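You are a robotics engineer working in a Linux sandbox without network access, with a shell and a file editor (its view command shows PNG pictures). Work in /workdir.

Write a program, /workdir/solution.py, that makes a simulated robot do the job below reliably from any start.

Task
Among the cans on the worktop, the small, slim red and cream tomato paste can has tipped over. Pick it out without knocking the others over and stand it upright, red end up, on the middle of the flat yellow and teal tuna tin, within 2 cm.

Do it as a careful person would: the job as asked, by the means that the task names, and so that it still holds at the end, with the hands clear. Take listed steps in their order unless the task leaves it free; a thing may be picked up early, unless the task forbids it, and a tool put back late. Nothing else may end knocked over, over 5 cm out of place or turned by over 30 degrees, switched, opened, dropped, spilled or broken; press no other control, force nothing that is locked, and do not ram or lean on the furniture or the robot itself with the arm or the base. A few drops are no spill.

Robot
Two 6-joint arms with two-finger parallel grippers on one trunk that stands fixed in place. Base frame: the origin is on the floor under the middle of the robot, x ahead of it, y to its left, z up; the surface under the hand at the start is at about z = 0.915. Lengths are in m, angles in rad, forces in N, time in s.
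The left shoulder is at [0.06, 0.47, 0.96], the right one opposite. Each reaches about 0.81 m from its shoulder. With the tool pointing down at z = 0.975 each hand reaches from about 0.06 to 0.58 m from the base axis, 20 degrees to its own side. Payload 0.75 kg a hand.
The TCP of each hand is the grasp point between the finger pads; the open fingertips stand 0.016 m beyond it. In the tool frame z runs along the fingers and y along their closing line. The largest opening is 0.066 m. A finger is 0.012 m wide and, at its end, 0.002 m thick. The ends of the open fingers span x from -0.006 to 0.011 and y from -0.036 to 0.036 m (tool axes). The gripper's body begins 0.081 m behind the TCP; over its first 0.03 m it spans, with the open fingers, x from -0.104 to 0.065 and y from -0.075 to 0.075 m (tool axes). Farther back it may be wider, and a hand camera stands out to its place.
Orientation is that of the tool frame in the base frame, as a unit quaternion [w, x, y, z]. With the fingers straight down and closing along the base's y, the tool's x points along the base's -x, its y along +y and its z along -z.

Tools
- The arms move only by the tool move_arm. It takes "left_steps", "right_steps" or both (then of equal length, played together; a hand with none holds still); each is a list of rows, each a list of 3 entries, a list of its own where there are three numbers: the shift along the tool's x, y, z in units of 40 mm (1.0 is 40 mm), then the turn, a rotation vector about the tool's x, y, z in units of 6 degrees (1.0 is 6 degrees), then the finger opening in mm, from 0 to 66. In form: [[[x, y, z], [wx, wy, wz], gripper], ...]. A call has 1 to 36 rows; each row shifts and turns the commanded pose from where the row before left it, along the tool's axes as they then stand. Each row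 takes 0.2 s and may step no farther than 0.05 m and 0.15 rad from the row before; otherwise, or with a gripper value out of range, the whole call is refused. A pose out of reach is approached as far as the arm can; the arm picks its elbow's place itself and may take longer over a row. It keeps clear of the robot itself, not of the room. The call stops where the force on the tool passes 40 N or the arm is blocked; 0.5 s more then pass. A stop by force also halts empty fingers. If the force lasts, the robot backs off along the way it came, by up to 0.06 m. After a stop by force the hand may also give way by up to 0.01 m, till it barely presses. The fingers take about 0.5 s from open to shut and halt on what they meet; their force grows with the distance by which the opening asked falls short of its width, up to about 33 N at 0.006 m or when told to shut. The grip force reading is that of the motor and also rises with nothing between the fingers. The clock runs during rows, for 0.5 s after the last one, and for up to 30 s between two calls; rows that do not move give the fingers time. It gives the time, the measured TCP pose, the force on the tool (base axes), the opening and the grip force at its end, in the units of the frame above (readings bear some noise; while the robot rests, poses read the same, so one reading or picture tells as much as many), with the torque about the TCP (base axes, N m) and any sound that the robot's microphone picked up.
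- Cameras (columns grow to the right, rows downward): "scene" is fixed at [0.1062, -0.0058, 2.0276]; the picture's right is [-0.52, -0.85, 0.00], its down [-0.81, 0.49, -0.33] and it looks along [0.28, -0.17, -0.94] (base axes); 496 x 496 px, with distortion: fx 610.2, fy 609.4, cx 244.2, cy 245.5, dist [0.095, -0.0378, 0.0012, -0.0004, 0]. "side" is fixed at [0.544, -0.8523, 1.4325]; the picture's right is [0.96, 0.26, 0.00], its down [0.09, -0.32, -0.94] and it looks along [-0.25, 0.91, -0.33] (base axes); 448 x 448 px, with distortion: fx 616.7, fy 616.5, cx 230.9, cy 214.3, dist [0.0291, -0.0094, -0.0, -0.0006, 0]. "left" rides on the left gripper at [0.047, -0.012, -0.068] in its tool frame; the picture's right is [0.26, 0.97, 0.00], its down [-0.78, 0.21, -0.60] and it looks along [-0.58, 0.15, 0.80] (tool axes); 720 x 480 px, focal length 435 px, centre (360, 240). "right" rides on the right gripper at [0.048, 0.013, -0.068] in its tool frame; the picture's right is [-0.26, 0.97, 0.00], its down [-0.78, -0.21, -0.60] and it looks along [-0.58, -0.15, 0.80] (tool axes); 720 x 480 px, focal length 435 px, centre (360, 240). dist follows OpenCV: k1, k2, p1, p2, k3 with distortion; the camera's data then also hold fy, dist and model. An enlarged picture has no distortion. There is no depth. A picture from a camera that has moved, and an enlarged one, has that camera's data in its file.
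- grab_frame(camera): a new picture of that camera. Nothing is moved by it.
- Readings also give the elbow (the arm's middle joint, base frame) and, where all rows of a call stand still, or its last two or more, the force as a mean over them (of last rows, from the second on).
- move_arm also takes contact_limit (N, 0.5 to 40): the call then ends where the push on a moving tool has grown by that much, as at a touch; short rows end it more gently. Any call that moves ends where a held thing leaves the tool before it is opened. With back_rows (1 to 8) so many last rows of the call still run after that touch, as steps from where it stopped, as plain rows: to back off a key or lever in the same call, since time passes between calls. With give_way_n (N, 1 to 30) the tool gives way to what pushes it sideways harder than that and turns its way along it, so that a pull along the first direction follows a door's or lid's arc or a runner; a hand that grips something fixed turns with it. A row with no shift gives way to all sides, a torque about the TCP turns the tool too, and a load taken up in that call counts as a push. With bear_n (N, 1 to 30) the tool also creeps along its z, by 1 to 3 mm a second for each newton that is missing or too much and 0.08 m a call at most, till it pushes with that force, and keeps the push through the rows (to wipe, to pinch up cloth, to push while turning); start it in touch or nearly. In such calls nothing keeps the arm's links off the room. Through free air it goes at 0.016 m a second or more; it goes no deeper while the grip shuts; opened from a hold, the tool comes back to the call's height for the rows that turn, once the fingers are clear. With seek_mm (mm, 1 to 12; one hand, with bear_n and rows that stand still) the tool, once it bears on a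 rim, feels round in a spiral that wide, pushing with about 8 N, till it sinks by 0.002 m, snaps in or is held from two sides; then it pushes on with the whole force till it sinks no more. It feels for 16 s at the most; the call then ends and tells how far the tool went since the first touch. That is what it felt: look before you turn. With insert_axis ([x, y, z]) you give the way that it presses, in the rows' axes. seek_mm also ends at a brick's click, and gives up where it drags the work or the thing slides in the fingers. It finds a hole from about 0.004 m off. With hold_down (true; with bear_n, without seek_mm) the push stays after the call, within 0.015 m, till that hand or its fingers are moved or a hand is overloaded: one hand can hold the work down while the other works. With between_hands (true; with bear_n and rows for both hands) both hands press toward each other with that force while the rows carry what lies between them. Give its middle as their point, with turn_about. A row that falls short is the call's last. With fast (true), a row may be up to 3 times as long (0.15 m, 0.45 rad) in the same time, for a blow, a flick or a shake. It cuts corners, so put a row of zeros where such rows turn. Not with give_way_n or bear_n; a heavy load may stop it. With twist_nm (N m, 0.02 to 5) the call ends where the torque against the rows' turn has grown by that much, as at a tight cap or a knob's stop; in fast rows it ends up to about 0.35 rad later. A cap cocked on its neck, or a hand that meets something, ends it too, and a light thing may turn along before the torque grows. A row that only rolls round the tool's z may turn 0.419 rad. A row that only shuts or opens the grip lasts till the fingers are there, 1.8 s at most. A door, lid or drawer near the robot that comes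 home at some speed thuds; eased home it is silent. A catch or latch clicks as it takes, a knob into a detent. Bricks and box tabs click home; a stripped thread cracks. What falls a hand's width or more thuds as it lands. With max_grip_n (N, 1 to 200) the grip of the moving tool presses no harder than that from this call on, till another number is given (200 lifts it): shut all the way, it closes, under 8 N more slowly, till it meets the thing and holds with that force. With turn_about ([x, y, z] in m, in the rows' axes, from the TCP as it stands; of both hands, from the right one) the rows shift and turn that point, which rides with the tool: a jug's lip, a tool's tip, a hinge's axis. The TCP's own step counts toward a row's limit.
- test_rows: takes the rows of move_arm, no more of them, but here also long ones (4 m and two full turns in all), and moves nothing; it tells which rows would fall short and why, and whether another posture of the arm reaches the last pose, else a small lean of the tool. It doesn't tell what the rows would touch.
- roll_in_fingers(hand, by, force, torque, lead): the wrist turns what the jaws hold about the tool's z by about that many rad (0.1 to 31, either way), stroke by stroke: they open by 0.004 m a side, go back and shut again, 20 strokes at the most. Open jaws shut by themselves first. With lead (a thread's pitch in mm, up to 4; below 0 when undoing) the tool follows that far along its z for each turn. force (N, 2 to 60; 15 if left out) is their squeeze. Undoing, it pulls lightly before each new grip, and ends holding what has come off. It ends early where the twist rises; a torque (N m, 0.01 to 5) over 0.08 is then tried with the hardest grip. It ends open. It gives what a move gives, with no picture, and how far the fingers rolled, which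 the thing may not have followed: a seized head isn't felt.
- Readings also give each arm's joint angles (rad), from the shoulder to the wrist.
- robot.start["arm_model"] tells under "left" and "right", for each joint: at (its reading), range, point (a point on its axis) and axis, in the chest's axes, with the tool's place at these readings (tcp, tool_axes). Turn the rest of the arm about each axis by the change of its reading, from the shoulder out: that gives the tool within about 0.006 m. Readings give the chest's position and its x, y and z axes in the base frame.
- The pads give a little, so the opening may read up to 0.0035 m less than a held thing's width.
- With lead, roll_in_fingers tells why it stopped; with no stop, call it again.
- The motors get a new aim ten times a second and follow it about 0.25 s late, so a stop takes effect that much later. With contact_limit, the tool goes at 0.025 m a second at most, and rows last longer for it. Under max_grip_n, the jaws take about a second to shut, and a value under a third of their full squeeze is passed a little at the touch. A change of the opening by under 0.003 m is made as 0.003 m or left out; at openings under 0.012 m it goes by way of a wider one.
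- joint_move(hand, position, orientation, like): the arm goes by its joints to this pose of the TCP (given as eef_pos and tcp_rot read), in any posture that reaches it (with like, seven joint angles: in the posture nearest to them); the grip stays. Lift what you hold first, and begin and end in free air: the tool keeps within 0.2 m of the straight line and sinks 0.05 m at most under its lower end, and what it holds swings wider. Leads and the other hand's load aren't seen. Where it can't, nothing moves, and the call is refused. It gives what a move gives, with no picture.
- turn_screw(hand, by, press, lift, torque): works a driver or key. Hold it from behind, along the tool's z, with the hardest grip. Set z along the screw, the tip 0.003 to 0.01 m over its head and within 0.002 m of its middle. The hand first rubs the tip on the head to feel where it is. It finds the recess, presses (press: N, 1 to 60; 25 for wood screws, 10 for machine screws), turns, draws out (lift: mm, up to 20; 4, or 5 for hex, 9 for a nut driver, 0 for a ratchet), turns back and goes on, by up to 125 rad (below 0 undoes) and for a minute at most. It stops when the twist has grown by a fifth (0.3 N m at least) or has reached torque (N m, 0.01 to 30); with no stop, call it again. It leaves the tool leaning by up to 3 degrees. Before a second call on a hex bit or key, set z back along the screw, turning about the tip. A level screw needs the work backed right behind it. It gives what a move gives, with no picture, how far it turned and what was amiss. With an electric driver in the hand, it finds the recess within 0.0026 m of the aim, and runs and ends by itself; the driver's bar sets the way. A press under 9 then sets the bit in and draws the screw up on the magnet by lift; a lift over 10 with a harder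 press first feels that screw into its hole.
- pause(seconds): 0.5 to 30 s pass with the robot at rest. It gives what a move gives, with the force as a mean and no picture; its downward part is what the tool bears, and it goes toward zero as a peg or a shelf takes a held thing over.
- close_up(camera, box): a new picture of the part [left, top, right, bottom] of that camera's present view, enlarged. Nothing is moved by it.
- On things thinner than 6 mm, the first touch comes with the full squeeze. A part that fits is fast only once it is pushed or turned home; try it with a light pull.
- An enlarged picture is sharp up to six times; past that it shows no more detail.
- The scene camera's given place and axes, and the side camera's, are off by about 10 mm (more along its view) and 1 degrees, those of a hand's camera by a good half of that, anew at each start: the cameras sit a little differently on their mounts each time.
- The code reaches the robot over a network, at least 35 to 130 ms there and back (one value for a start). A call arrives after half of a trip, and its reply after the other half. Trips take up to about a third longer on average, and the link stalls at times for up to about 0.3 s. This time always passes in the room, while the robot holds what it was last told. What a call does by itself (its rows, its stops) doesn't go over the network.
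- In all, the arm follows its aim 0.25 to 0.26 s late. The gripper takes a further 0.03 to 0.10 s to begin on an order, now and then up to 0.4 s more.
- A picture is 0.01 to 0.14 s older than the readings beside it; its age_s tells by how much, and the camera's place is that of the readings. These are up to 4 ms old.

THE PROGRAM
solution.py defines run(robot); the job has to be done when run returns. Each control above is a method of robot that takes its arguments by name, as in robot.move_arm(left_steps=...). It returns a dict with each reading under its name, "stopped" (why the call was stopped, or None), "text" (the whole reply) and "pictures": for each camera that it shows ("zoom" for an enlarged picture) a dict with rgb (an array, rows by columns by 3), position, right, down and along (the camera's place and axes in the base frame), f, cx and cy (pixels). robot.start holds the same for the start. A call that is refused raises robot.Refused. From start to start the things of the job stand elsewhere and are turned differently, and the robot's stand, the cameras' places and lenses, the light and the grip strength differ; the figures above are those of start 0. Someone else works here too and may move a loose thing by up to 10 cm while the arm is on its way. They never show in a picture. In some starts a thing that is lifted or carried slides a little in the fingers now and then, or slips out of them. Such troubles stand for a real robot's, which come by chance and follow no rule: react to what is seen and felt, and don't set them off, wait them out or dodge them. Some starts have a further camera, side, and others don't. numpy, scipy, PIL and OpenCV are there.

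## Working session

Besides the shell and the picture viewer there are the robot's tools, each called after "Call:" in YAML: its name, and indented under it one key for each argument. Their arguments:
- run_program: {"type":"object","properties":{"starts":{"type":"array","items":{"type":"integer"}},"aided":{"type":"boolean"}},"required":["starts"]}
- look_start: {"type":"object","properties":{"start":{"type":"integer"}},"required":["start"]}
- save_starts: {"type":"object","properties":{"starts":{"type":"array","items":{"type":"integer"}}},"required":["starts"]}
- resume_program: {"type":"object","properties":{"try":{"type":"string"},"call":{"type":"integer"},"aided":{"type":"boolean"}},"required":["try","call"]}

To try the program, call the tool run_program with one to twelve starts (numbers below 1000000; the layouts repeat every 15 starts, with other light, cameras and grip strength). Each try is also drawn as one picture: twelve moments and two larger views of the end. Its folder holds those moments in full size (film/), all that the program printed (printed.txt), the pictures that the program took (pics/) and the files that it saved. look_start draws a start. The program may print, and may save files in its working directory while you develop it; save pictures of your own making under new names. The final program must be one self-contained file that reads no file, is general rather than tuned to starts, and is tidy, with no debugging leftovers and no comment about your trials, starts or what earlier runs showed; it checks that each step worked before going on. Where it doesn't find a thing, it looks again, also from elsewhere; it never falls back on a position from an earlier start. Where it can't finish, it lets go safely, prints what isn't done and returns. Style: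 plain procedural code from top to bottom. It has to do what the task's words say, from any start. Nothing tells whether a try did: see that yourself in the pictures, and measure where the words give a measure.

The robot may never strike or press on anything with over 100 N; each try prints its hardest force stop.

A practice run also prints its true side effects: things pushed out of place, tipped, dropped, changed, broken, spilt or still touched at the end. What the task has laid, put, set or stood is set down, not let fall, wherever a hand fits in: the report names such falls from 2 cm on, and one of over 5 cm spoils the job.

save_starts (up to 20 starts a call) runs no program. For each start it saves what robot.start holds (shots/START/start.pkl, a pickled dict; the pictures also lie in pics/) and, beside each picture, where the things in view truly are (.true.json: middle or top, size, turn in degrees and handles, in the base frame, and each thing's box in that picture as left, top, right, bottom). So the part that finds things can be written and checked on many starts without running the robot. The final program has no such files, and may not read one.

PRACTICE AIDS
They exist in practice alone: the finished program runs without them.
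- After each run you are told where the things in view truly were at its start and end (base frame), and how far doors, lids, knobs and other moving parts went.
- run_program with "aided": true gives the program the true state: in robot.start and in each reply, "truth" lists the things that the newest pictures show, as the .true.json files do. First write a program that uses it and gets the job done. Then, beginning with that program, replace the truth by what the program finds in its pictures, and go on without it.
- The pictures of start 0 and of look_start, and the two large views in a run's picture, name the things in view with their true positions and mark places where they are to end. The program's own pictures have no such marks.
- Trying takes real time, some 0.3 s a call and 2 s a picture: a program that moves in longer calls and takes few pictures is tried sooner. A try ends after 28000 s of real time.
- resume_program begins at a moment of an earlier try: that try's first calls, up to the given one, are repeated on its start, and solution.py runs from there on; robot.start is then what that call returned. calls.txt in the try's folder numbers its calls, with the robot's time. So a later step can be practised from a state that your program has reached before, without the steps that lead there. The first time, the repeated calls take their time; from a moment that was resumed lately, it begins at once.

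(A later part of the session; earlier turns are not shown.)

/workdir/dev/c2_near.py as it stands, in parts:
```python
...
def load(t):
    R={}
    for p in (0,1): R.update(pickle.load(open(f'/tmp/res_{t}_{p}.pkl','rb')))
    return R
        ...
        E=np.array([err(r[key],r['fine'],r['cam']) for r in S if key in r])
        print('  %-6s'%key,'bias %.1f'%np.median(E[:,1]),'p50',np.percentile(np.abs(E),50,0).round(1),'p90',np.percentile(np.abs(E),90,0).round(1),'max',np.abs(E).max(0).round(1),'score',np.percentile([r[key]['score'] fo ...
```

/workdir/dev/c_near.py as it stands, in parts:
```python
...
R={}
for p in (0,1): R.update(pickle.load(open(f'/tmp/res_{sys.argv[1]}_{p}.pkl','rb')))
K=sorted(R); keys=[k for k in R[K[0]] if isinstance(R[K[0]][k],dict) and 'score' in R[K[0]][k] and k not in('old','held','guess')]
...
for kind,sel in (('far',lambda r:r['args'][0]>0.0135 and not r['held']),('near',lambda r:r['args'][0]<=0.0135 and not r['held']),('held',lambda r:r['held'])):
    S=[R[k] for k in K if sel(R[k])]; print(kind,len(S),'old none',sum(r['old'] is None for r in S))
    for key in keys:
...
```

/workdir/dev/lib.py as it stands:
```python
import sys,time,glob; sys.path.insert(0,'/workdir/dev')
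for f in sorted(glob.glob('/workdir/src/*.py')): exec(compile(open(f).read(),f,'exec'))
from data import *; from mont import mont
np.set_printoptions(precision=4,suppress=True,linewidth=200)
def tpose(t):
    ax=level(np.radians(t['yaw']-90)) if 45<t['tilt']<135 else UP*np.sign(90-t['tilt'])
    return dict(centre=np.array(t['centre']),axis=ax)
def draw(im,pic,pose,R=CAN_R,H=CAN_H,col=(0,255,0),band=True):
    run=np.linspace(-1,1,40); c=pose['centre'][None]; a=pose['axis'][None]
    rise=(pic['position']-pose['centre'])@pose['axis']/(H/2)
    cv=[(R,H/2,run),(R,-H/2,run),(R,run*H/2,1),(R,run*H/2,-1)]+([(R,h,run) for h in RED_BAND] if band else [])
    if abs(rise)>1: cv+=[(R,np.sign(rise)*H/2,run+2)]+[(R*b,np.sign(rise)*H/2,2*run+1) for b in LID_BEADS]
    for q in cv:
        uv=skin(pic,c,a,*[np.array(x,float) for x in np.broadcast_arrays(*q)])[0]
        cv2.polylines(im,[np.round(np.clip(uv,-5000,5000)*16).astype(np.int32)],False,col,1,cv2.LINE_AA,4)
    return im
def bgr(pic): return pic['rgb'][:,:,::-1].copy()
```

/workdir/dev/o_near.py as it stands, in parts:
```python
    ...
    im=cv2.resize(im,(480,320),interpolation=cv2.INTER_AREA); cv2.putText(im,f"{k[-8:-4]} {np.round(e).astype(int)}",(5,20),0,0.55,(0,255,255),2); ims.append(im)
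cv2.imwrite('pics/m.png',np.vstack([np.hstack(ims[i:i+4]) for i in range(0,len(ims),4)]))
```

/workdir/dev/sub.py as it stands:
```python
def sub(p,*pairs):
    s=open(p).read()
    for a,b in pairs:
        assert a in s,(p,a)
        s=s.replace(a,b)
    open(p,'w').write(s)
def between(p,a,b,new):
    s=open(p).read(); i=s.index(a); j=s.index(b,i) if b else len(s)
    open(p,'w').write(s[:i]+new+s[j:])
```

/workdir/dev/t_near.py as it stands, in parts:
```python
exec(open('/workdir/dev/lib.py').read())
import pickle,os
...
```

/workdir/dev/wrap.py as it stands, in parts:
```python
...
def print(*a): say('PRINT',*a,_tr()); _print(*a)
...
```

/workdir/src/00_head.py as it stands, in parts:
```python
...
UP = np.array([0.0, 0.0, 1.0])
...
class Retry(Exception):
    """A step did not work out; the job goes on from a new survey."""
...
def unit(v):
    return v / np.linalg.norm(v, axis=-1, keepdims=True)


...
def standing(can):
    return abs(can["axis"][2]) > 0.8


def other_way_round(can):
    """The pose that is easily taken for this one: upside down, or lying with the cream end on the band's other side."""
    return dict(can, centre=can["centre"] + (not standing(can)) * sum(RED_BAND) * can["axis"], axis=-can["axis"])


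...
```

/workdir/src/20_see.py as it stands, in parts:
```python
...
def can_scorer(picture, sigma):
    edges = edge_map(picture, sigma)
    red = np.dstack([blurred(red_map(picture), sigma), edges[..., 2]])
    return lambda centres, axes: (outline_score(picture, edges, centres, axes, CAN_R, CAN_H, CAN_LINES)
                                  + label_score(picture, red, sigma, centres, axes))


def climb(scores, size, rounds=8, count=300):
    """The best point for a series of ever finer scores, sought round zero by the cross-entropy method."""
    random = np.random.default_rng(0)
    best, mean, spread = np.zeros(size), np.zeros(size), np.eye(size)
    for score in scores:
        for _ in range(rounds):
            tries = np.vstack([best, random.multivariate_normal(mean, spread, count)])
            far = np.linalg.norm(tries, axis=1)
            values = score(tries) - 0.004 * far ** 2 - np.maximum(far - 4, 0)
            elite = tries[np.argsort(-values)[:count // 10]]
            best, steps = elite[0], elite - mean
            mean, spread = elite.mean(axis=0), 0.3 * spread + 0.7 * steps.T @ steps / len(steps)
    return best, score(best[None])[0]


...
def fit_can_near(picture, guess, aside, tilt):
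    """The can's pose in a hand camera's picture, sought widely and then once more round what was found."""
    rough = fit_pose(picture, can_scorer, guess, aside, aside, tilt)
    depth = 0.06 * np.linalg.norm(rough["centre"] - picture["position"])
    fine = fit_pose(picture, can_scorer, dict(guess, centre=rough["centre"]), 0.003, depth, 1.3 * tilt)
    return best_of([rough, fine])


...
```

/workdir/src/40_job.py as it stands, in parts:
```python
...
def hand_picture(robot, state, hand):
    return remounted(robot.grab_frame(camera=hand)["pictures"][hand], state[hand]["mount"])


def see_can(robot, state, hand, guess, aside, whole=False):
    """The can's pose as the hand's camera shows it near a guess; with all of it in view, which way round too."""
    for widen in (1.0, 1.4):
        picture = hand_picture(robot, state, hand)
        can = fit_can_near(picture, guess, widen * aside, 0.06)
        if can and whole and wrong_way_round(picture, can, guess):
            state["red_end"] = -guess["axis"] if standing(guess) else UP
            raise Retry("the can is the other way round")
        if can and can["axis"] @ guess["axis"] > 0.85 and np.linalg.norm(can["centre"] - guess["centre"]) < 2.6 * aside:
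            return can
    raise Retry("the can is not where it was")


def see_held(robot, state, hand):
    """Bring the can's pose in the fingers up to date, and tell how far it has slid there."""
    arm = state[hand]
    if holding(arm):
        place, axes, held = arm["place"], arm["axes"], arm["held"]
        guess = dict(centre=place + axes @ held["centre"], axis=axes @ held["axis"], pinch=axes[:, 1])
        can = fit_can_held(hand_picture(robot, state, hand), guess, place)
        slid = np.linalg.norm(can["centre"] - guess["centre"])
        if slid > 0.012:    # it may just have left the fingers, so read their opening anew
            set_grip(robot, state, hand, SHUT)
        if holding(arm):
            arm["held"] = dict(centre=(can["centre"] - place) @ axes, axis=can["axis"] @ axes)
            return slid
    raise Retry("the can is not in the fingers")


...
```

```bash
cd /workdir && cat /tmp/bash_jobs.1000/383380c9ccea/stdout; cat > dev/c3_near.py <<'E'
exec(open('/workdir/dev/lib.py').read())
import pickle
R={}
for p in (0,1): R.update(pickle.load(open(f'/tmp/res_{sys.argv[1]}_{p}.pkl','rb')))
def err(a,b,cam):
    d=a['centre']-b['centre']; s=unit(b['centre']-cam); return np.linalg.norm(d-(d@s)*s)*1000,d@s*1000,np.degrees(np.arccos(min(1,a['axis']@b['axis'])))
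pc=lambda x,q=(0,1,5,50,95,100): np.percentile(x,q).round(2)
for r in R.values():
    if r['held']: r['old']=r['held']['pose']
for kind,sel in (('far',lambda r:r['args'][0]>0.0135 and not r['held']),('near',lambda r:r['args'][0]<=0.0135 and not r['held']),('held',lambda r:r['held'])):
  for st in (0,1):
    S=[r for r in R.values() if sel(r) and standing(r['guess'])==st]; E=np.array([err(r['new'],r['old'],r['cam']) for r in S if r['old']])
    print(kind,st,len(S),'bias %.1f'%np.median(E[:,1]),'p50',np.percentile(np.abs(E),50,0).round(1),'p95',np.percentile(np.abs(E),95,0).round(1),'score',pc([r['new']['score'] for r in S if r['old']]))
    if kind=='far': print('    flip',pc([r['flip']['score'] for r in S]),'margin',pc([r['new']['score']-r['flip']['score'] for r in S if r['old']]),'old none',sorted(round(float(r['new']['score']),2) for r in S if not r['old']))
bad=[]
for k,r in R.items():
    dist=np.linalg.norm(r['guess']['centre']-r['cam']); e=err(r['new'],r['old'],r['cam']) if r['old'] else (0,0,0)
    v=max(e[0]/3,abs(e[1])/50/dist,e[2]/6) if sys.argv[2]=='diff' else -r['new']['score']
    bad.append((v,k,e))
bad.sort(reverse=True); ims=[]
for _,k,e in bad[:20]:
    r=R[k]; o=pickle.load(open(k,'rb')); im=bgr(o['pic'])
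    for key,c in(('old',(255,0,0)),('new',(0,255,0))):
        if r[key]: draw(im,o['pic'],r[key],col=c)
    im=cv2.resize(im,(390,260),interpolation=cv2.INTER_AREA); cv2.putText(im,f"{k[-8:-4]} {r['new']['score']:.2f} {np.round(e).astype(int)}",(5,20),0,0.55,(0,255,255),2); ims.append(im)
cv2.imwrite('pics/m.png',np.vstack([np.hstack(ims[i:i+5]) for i in range(0,len(ims),5)]))
E
python3 dev/c3_near.py d diff; cp pics/m.png pics/m2.png;  python3 dev/c3_near.py d low > /dev/null
```

```text
505 1.9239263624356415
505 1.937495899241585
far 0 150 bias 0.3 p50 [0.7 2.9 1.6] p95 [ 2.  10.8  4.4] score [1.26 1.27 1.36 1.74 1.95 1.98]
    flip [0.65 0.67 0.75 1.11 1.46 1.69] margin [0.17 0.19 0.23 0.55 0.82 0.99] old none [1.19, 1.2, 1.23, 1.23, 1.24, 1.25, 1.26, 1.26, 1.26, 1.28, 1.28, 1.3, 1.32, 1.34, 1.4, 1.41, 1.44, 1.45, 1.66, 1.67]
far 1 62 bias 0.5 p50 [0.5 2.2 2. ] p95 [2.2 8.7 3.8] score [1.35 1.37 1.44 1.63 1.75 1.79]
    flip [0.59 0.6  0.75 1.09 1.29 1.38] margin [0.09 0.21 0.34 0.53 0.78 0.96] old none [0.61, 0.61]
near 0 290 bias -1.1 p50 [0.7 1.4 1.1] p95 [2.2 6.5 2.5] score [1.25 1.33 1.47 1.86 2.01 2.05]
near 1 104 bias -1.2 p50 [0.5 1.4 1.2] p95 [2.3 5.5 4.8] score [1.09 1.16 1.52 1.82 2.04 2.09]
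held 0 287 bias -0.6 p50 [0.5 0.7 0.7] p95 [2.  5.1 2.4] score [1.29 1.38 1.46 1.82 2.01 2.04]
held 1 117 bias -0.9 p50 [0.6 0.9 0.9] p95 [1.3 2.5 2.4] score [1.07 1.34 1.52 1.87 1.98 2.06]
```

View /workdir/pics/m2.png

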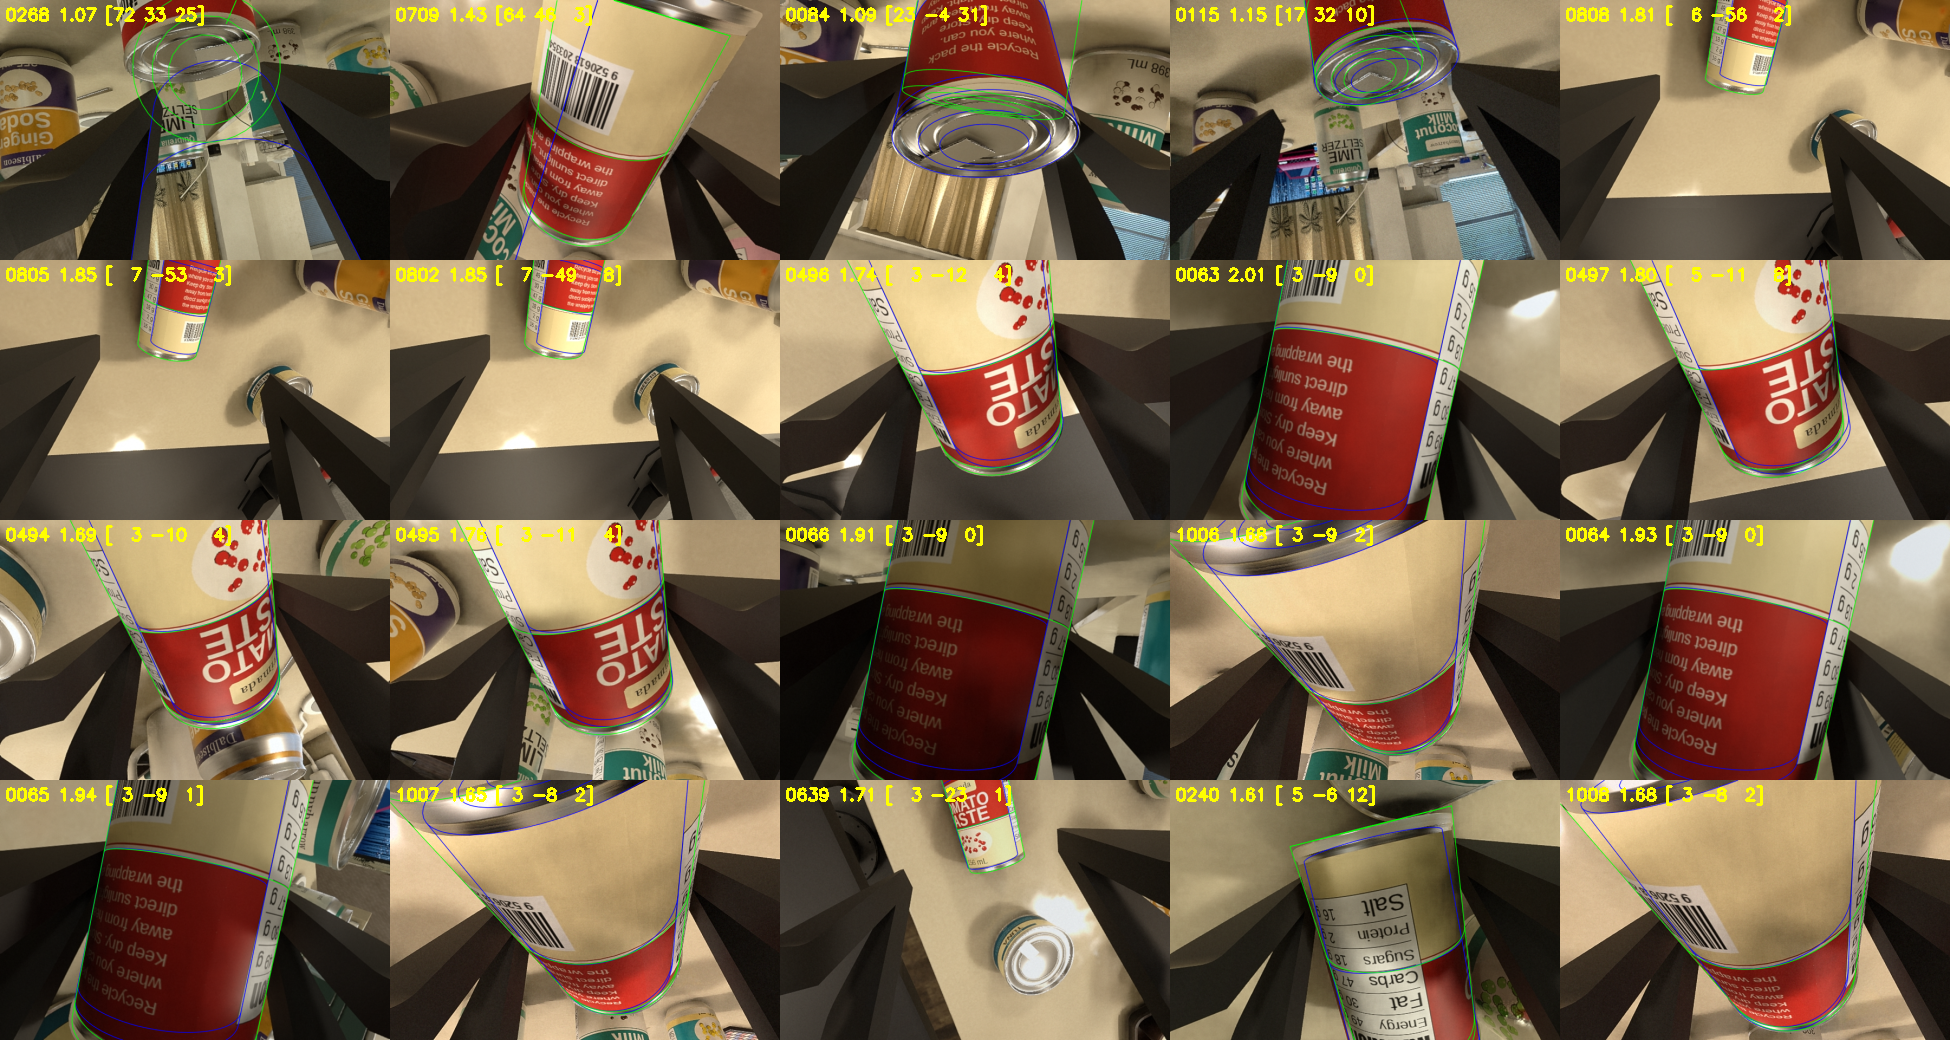

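View /workdir/pics/m.png

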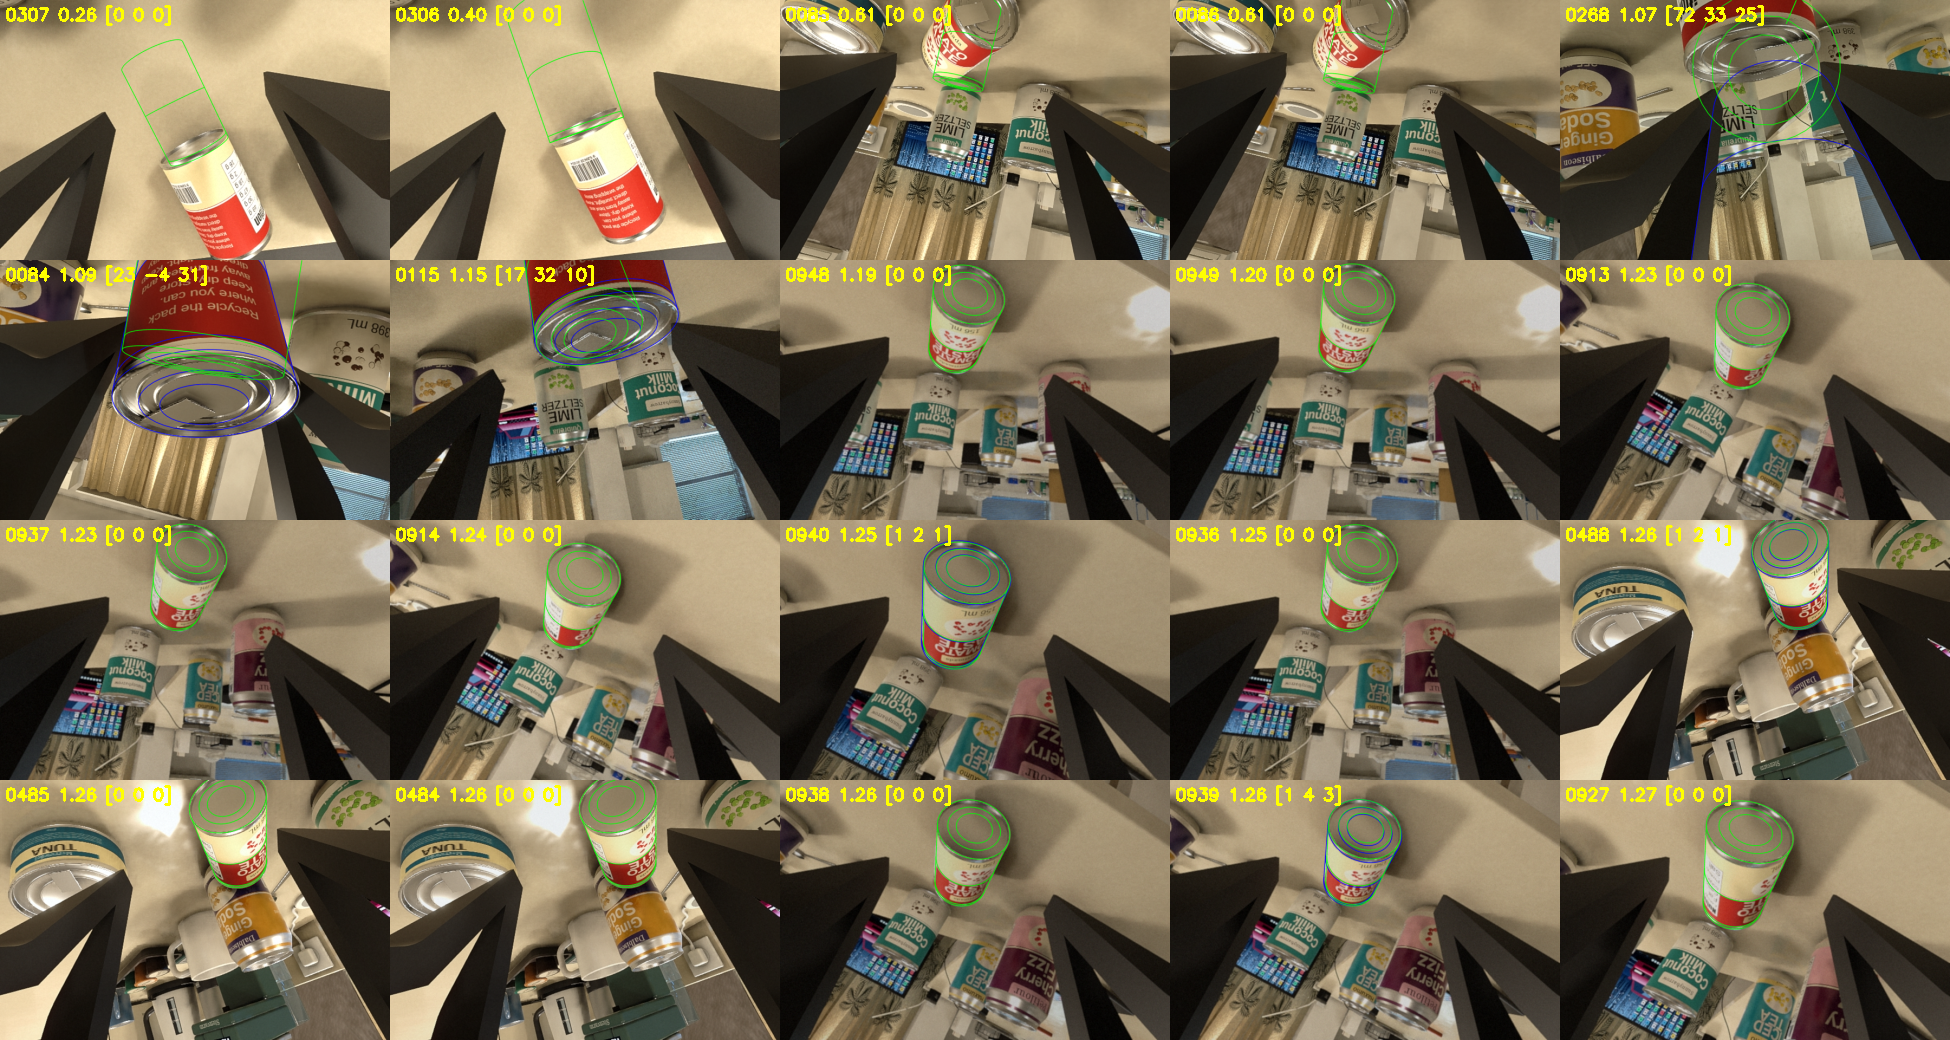

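```bash
cd /workdir && python3 - <<'E'
exec(open('dev/sub.py').read())
sub('src/20_see.py',("tries = np.vstack([best, random","tries = np.vstack([best, np.zeros(size), random"))
between('src/40_job.py','def see_can','def see_held','''def see_can(robot, state, hand, guess, aside, whole=False):
    """The can's pose as the hand's camera shows it near a guess; with all of it in view, which way round too."""
    for widen in (1.0, 1.4):
        picture = hand_picture(robot, state, hand)
        can = fit_can_near(picture, guess, widen * aside, 0.06)
        if whole and fit_can_near(picture, other_way_round(guess), aside, 0.06)["score"] > max(can["score"], 1.2):
            state["red_end"] = -guess["axis"] if standing(guess) else UP
            raise Retry("the can is the other way round")
        if can["score"] > 1.05 and np.linalg.norm(can["centre"] - guess["centre"]) < 2.6 * aside:
            return can
    raise Retry("the can is not where it was")


''')
exec(open('/workdir/dev/lib.py').read())
import pickle
for k in ('0115','0084','0709','0268','0240'):
    o=pickle.load(open(f'/tmp/near/{k}.pkl','rb')); pic=o['pic']; sc=can_scorer(pic,1.2); f=lambda p: sc(p['centre'][None],p['axis'][None])[0]
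    n=fit_can_near(pic,o['guess'],*o['args']); old=o['held']['pose'] if o['held'] else o['old']
    print(k,o['name'],o['args'],'pinch' in o['guess'],'guess %.2f old %.2f new %.2f'%(f(o['guess']),f(old),n['score']),((old['centre']-o['guess']['centre'])*1000).round(),((n['centre']-o['guess']['centre'])*1000).round())
E
grep -n -B4 -A6 "^ *[0-9.]* #$(python3 -c "import pickle;print(pickle.load(open('/tmp/near/0115.pkl','rb'))['name'].split(':')[1])") near" runs/$(python3 -c "import pickle;print(pickle.load(open('/tmp/near/0115.pkl','rb'))['name'].split(':')[0])")/out.txt | cut -c1-170
```

```text
0115 021_start6:39 (0.009, 0.06) False guess -0.17 old 1.24 new 1.15 [-68. -15.   4.] [-34. -15. -10.]
0084 021_start4:12 (0.012, 0.1) True guess 0.07 old 1.37 new 1.09 [ 12.  -3. -19.] [  0.   0. -45.]
0709 026_start43:212 (0.012, 0.1) True guess 1.17 old 0.65 new 1.76 [-46.  -2.  51.] [1. 0. 0.]
0268 023_start13:100 (0.012, 0.1) True guess -0.18 old 0.58 new 0.41 [-2.  1. 37.] [ 6.  3. 26.]
0240 023_start13:48 (0.012, 0.1) True guess 1.05 old 1.27 new 1.61 [ 1. -6. -5.] [ 0.  1. -1.]
40-  56.8 #36 tin 0.37 [ 0.5175 -0.4111  0.911 ] [-0.01  0.01  1.  ] d [ -7 -19 -24]
41-  56.8 SURVEY [0.3691 0.0062 0.9575] [0. 0. 1.] tin [ 0.3339 -0.1552  0.955 ] off inf 
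42-  56.8 MOVE right al 0.008 dp 0.003 end 1.0 lean 45 from 22 to 22 goal [ 0.3339 -0.1552  0.9975] lift [-0.0262 -0.0106  0.068 ] 0.1s
43-  72.9 #38 near 2.56 [ 0.3747 -0.0075  0.9459] [ 0.01 -0.    1.  ] d [  6 -14 -12]
44:  75.8 #39 near 2.12 [ 0.3072 -0.0225  0.9498] [0.03 0.   1.  ] d [-68 -15   4]
45-  75.8 #40 near 2.09 [ 0.3067 -0.0226  0.9497] [0.04 0.   1.  ] d [-68 -15   4]
46-  75.8 PRINT Starting over: the can is not where it was. 
47-  82.0 #42 can 0.67 [0.2296 0.3738 0.9338] [-0.99  0.12  0.08] d [-2  2 -8]
48-  82.0 #43 can 1.03 [ 0.2976 -0.0066  0.9666] [0.02 0.01 1.  ] d [2 1 9]
49-  82.0 #44 can 0.59 [ 0.499  -0.1354  1.0137] [-0.02 -0.01 -1.  ] d [-1 13 56]
50-  82.0 #45 can 0.41 [ 0.5419 -0.2358  1.0437] [ 0.    0.01 -1.  ] d [-2 12 86]
```

```bash
cd /workdir && ls && wc -l src/*.py && cat src/00_head.py src/10_move.py
```

```text
build.sh
dev
pics
runs
shots
solution.py
src
src_bak1
src_bak2
src_bak3
src_bak4
src_bak5
src_bak6
start0
  154 src/00_head.py
   71 src/10_move.py
  210 src/20_see.py
  243 src/25_survey.py
  259 src/30_plan.py
  212 src/40_job.py
 1149 total
"""Stand the tipped-over tomato paste can, red end up, on the middle of the tuna tin.

The program repeats one cycle: survey the worktop, plan one pick-and-place that brings the can
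nearer to its goal, and carry it out under the eye of the hand camera. As a rule the can is
first stood up on a free spot of the worktop and then lifted onto the tin.
"""
import itertools
from functools import partial

import cv2
import numpy as np
from scipy import ndimage
from scipy.spatial.transform import Rotation

# ---------------------------------------------------------------- things (m)

TABLE = 0.915
CAN_R, CAN_H = 0.027, 0.085
TIN_R, TIN_H = 0.043, 0.040
RED_BAND = (-0.0023, 0.0383)    # along the can's axis, from its middle
# The can's label, unrolled. Each field: from and to (degrees round the can), from and to (along it), share of red.
LABEL = [(0, 360, *RED_BAND, 1.0), (14, 85, 0.001, 0.030, 0.75), (127, 210, 0.021, 0.032, 0.0),
         (114, 222, 0.0, 0.019, 0.42), (138, 200, -0.024, -0.009, 0.3), (257, 333, -0.026, 0.030, 0.0)]
CAN_LINES, TIN_LINES = (-0.89, -0.05, 0.89), (-0.05,)    # edges round the labels, as shares of half the height
LID_BEADS = (0.73, 0.50)        # rings pressed into the lids, as shares of the radius
TALL = 0.125                    # height taken for everything else on the worktop
UP = np.array([0.0, 0.0, 1.0])
WORK_CENTRE = np.array([0.42, 0.0, TABLE])
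MAP_LOW, MAP_HIGH, MAP_CELL = np.array([0.10, -0.50]), np.array([0.80, 0.50]), 0.002

# ---------------------------------------------------------------- robot

HANDS = ("left", "right")
SHOULDER = {"left": np.array([0.06, 0.47, 0.96]), "right": np.array([0.06, -0.47, 0.96])}
MIRROR = {"left": -1.0, "right": 1.0}
UPPER_ARM, UPPER_ARM_BEND = np.hypot(0.06, 0.3), np.arctan2(0.06, 0.3)
FOREARM, WRIST_TO_TCP = 0.3, 0.2
TOOL_AT_ZERO = np.array([[0.0, 0, 1], [0, 1, 0], [-1, 0, 0]])
# Joint ranges, short of a straight elbow or wrist; plans keep to narrower ones that leave room for corrections.
FULL_RANGE = np.array([[-3.05, -1.81, 0.37, -2.9, 0.24, -3.05], [3.05, 1.22, 3.1, 2.9, 2.2, 3.05]])
PLAN_RANGE = np.array([[-2.9, -1.7, 0.75, -2.6, 0.40, -2.9], [2.9, 1.15, 3.0, 2.6, 2.1, 2.9]])
# A joint trails its command by about this much (rad) in the direction in which it moves.
JOINT_LAG = np.array([0.003, 0.015, 0.007, 0.004, 0.003, 0.003])
OPEN, SHUT = 66, 0
HOVER = 0.025                   # from this height the can is lowered by feel
MOST_TILT = 0.17                # how far the can may turn in the fingers before a plan no longer holds (rad)
LEAST_MARGIN = 0.007            # room kept from other things, unless the can is hemmed in
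ATTEMPTS = 16                   # pick-and-places at most
# Balls (x, y, z, radius in the tool frame) that cover the open gripper.
GRIPPER_BALLS = np.array(
    [[x, side * y, z, r] for side in (1, -1) for x, y, z, r in (
        (0.0, 0.034, 0.010, 0.007), (0.0, 0.037, -0.012, 0.013), (0.0, 0.040, -0.035, 0.020),
        (0.016, 0.044, -0.062, 0.018), (-0.016, 0.044, -0.062, 0.018),
        (0.016, 0.058, -0.098, 0.022), (-0.016, 0.058, -0.098, 0.022),
        (0.016, 0.020, -0.100, 0.024), (-0.016, 0.020, -0.100, 0.024),
        (0.048, 0.012, -0.080, 0.018), (-0.098, 0.008, -0.120, 0.022), (-0.072, 0.008, -0.142, 0.024))]
    + [[0.0, 0.0, -0.145, 0.040], [0.0, 0.0, -0.200, 0.040]])
FOREARM_RADIUS = 0.035
# The outline of an open finger as the hand camera sees it (tool frame): outer edge, tip, inner edge.
FINGER_EDGES = np.array([[(0.0159, 0.0500, -0.0200), (0.0083, 0.0351, 0.0161)],
                         [(0.0083, 0.0329, 0.0161), (-0.0014, 0.0329, 0.0161)],
                         [(-0.0014, 0.0329, 0.0161), (-0.0139, 0.0362, -0.0200)]])
MOUNT_PLAY = np.array([0.005] * 3 + [0.007] * 3)    # how far a hand camera may sit off its place (m, rad)


class Retry(Exception):
    """A step did not work out; the job goes on from a new survey."""


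# ---------------------------------------------------------------- geometry and kinematics

def unit(v):
    return v / np.linalg.norm(v, axis=-1, keepdims=True)


def level(angle):
    """The horizontal unit vector at this angle from the base's x."""
    return np.array([np.cos(angle), np.sin(angle), 0.0])


def turn(axis, angles):
    """Rotation matrices about coordinate axis 0, 1 or 2."""
    return Rotation.from_rotvec(np.outer(angles, np.eye(3)[axis])).as_matrix()


def standing(can):
    return abs(can["axis"][2]) > 0.8


def other_way_round(can):
    """The pose that is easily taken for this one: upside down, or lying with the cream end on the band's other side."""
    return dict(can, centre=can["centre"] + (not standing(can)) * sum(RED_BAND) * can["axis"], axis=-can["axis"])


def half_height(axis):
    """How high the can's middle is above its lowest point."""
    return CAN_H / 2 * abs(axis[2]) + CAN_R * np.hypot(*axis[:2])


def ring(centre, axis, radius, count):
    """Points of a circle, and their outward directions."""
    u = unit(np.cross(axis, np.eye(3)[np.argmin(np.abs(axis))]))
    angles = np.arange(count) * 2 * np.pi / count
    out = np.outer(np.cos(angles), u) + np.outer(np.sin(angles), np.cross(axis, u))
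    return centre + radius * out, out


def forward(hand, joints):
    """TCP places, tool axes and elbow places for rows of six joint angles."""
    q, sign = np.atleast_2d(joints), MIRROR[hand]
    base = turn(2, sign * q[:, 0])
    elbow = SHOULDER[hand] + (base @ turn(1, q[:, 1] + UPPER_ARM_BEND))[:, :, 2] * UPPER_ARM
    fore = base @ turn(1, q[:, 1] + q[:, 2] - np.pi / 2)
    axes = fore @ turn(0, sign * q[:, 3]) @ turn(1, q[:, 4]) @ turn(0, sign * q[:, 5]) @ TOOL_AT_ZERO
    return elbow + fore[:, :, 0] * FOREARM + axes[:, :, 2] * WRIST_TO_TCP, axes, elbow


def inverse(hand, places, axes):
    """Rows of joint angles for TCP poses; a pose beyond reach gives a nearly straight elbow."""
    places, axes, sign = np.atleast_2d(places), np.reshape(axes, (-1, 3, 3)), MIRROR[hand]
    wrist = places - axes[:, :, 2] * WRIST_TO_TCP - SHOULDER[hand]
    span = np.clip(np.linalg.norm(wrist, axis=1), 0.05, UPPER_ARM + FOREARM - 0.002)
    yaw = np.arctan2(wrist[:, 1], wrist[:, 0])
    lean = (np.arctan2(np.hypot(wrist[:, 0], wrist[:, 1]), wrist[:, 2])
            - np.arccos((UPPER_ARM ** 2 + span ** 2 - FOREARM ** 2) / (2 * UPPER_ARM * span)))
    bend = np.pi - np.arccos((UPPER_ARM ** 2 + FOREARM ** 2 - span ** 2) / (2 * UPPER_ARM * FOREARM))
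    m = (turn(2, yaw) @ turn(1, lean + bend - np.pi / 2)).transpose(0, 2, 1) @ axes @ TOOL_AT_ZERO.T
    return np.stack([sign * yaw, lean - UPPER_ARM_BEND, bend + UPPER_ARM_BEND,
                     sign * np.arctan2(m[:, 1, 0], -m[:, 2, 0]), np.arccos(np.clip(m[:, 0, 0], -1, 1)),
                     sign * np.arctan2(m[:, 0, 1], m[:, 0, 2])], axis=1)


def in_range(joints, limits):
    return bool(np.all(joints > limits[0]) and np.all(joints < limits[1]))


def swing(start, end, step=0.04):
    """A path on which all joints turn evenly."""
    return np.linspace(start, end, int(np.abs(end - start).max() / step) + 2)


def line(hand, start, end, step=0.01):
    """A path on which the TCP runs straight while the wrist turns the way its joints allow."""
    ends = forward(hand, [start, end])[0]
    count = int(max(np.linalg.norm(ends[1] - ends[0]) / step, np.abs(end - start).max() / (8 * step))) + 2
    axes = forward(hand, np.linspace(start, end, count))[1]
    return inverse(hand, np.linspace(ends[0], ends[1], count), axes)


def line_through(hand, postures, step=0.01):
    parts = [line(hand, a, b, step)[1:] for a, b in zip(postures, postures[1:])]
    return np.vstack([postures[0]] + parts)


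# ---------------------------------------------------------------- moving

def take_readings(state, reply):
    for hand in HANDS:
        arm = state[hand]
        w, x, y, z = reply[hand + "_tcp_rot"]
        arm["place"] = np.array(reply[hand + "_eef_pos"])
        arm["axes"] = Rotation.from_quat([x, y, z, w]).as_matrix()
        arm["joints"] = inverse(hand, arm["place"], arm["axes"])[0]
        arm["width"] = reply[hand + "_grip_width"]


def send_rows(robot, state, hand, rows):
    for first in range(0, len(rows), 36):
        reply = robot.move_arm(**{hand + "_steps": rows[first:first + 36]})
        take_readings(state, reply)
        if reply["stopped"]:
            state[hand]["sense"] = np.zeros(6)
            raise Retry(f"the {hand} arm was stopped: {reply['stopped']}")


def follow(robot, state, hand, path, step=0.015):
    """Run along a joint path that begins at the present posture, leading each joint by its lag."""
    arm = state[hand]
    aims, turned_at = [path[0] + JOINT_LAG * arm["sense"]], path[0].copy()
    for joints in path[1:]:
        moving = np.abs(joints - turned_at) > 0.002
        arm["sense"] = np.where(moving, np.sign(joints - turned_at), arm["sense"])
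        turned_at = np.where(moving, joints, turned_at)
        aims.append(joints + JOINT_LAG * arm["sense"])
    places, axes, _ = forward(hand, aims)
    turns = Rotation.from_matrix(axes[:-1].transpose(0, 2, 1) @ axes[1:]).magnitude()
    effort = np.maximum(np.linalg.norm(np.diff(places, axis=0), axis=1) / step, turns / min(0.12, 7 * step))
    done = np.concatenate([[0.0], np.cumsum(effort + 1e-6)])
    marks = np.linspace(0.0, done[-1], int(done[-1]) + 2)
    places, axes, _ = forward(hand, np.stack([np.interp(marks, done, a) for a in np.transpose(aims)], axis=1))
    shifts = np.einsum("nij,ni->nj", axes[:-1], np.diff(places, axis=0)) / 0.04
    turns = Rotation.from_matrix(axes[:-1].transpose(0, 2, 1) @ axes[1:]).as_rotvec(degrees=True) / 6
    rows = [[shift.tolist(), spin.tolist(), arm["grip"]] for shift, spin in zip(shifts, turns)]
    send_rows(robot, state, hand, rows)


def posture(hand, place, *choices):
    """Joint angles for a TCP place, with the first choice of tool axes that the arm can take there."""
    for axes in choices:
        joints = inverse(hand, place, axes)[0]
        if in_range(joints, FULL_RANGE):
            return joints
    raise Retry(f"a pose is out of the {hand} arm's reach")


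def go_to(robot, state, hand, goal, within=0.002):
    """Move straight to a posture, and correct till the readings agree with it."""
    arm, place = state[hand], forward(hand, goal)[0][0]
    for _ in range(3):
        follow(robot, state, hand, line(hand, arm["joints"], goal, 0.004), 0.012)
        if np.linalg.norm(arm["place"] - place) < within:
            return
    if np.linalg.norm(arm["place"] - place) > within + 0.005:
        raise Retry(f"the {hand} arm does not get to its aim")


def set_grip(robot, state, hand, opening):
    state[hand]["grip"] = opening
    send_rows(robot, state, hand, [[[0, 0, 0], [0, 0, 0], opening]] * 3)


def holding(arm):
    return arm["grip"] == SHUT and abs(arm["width"] - 2 * CAN_R) < 0.009
```

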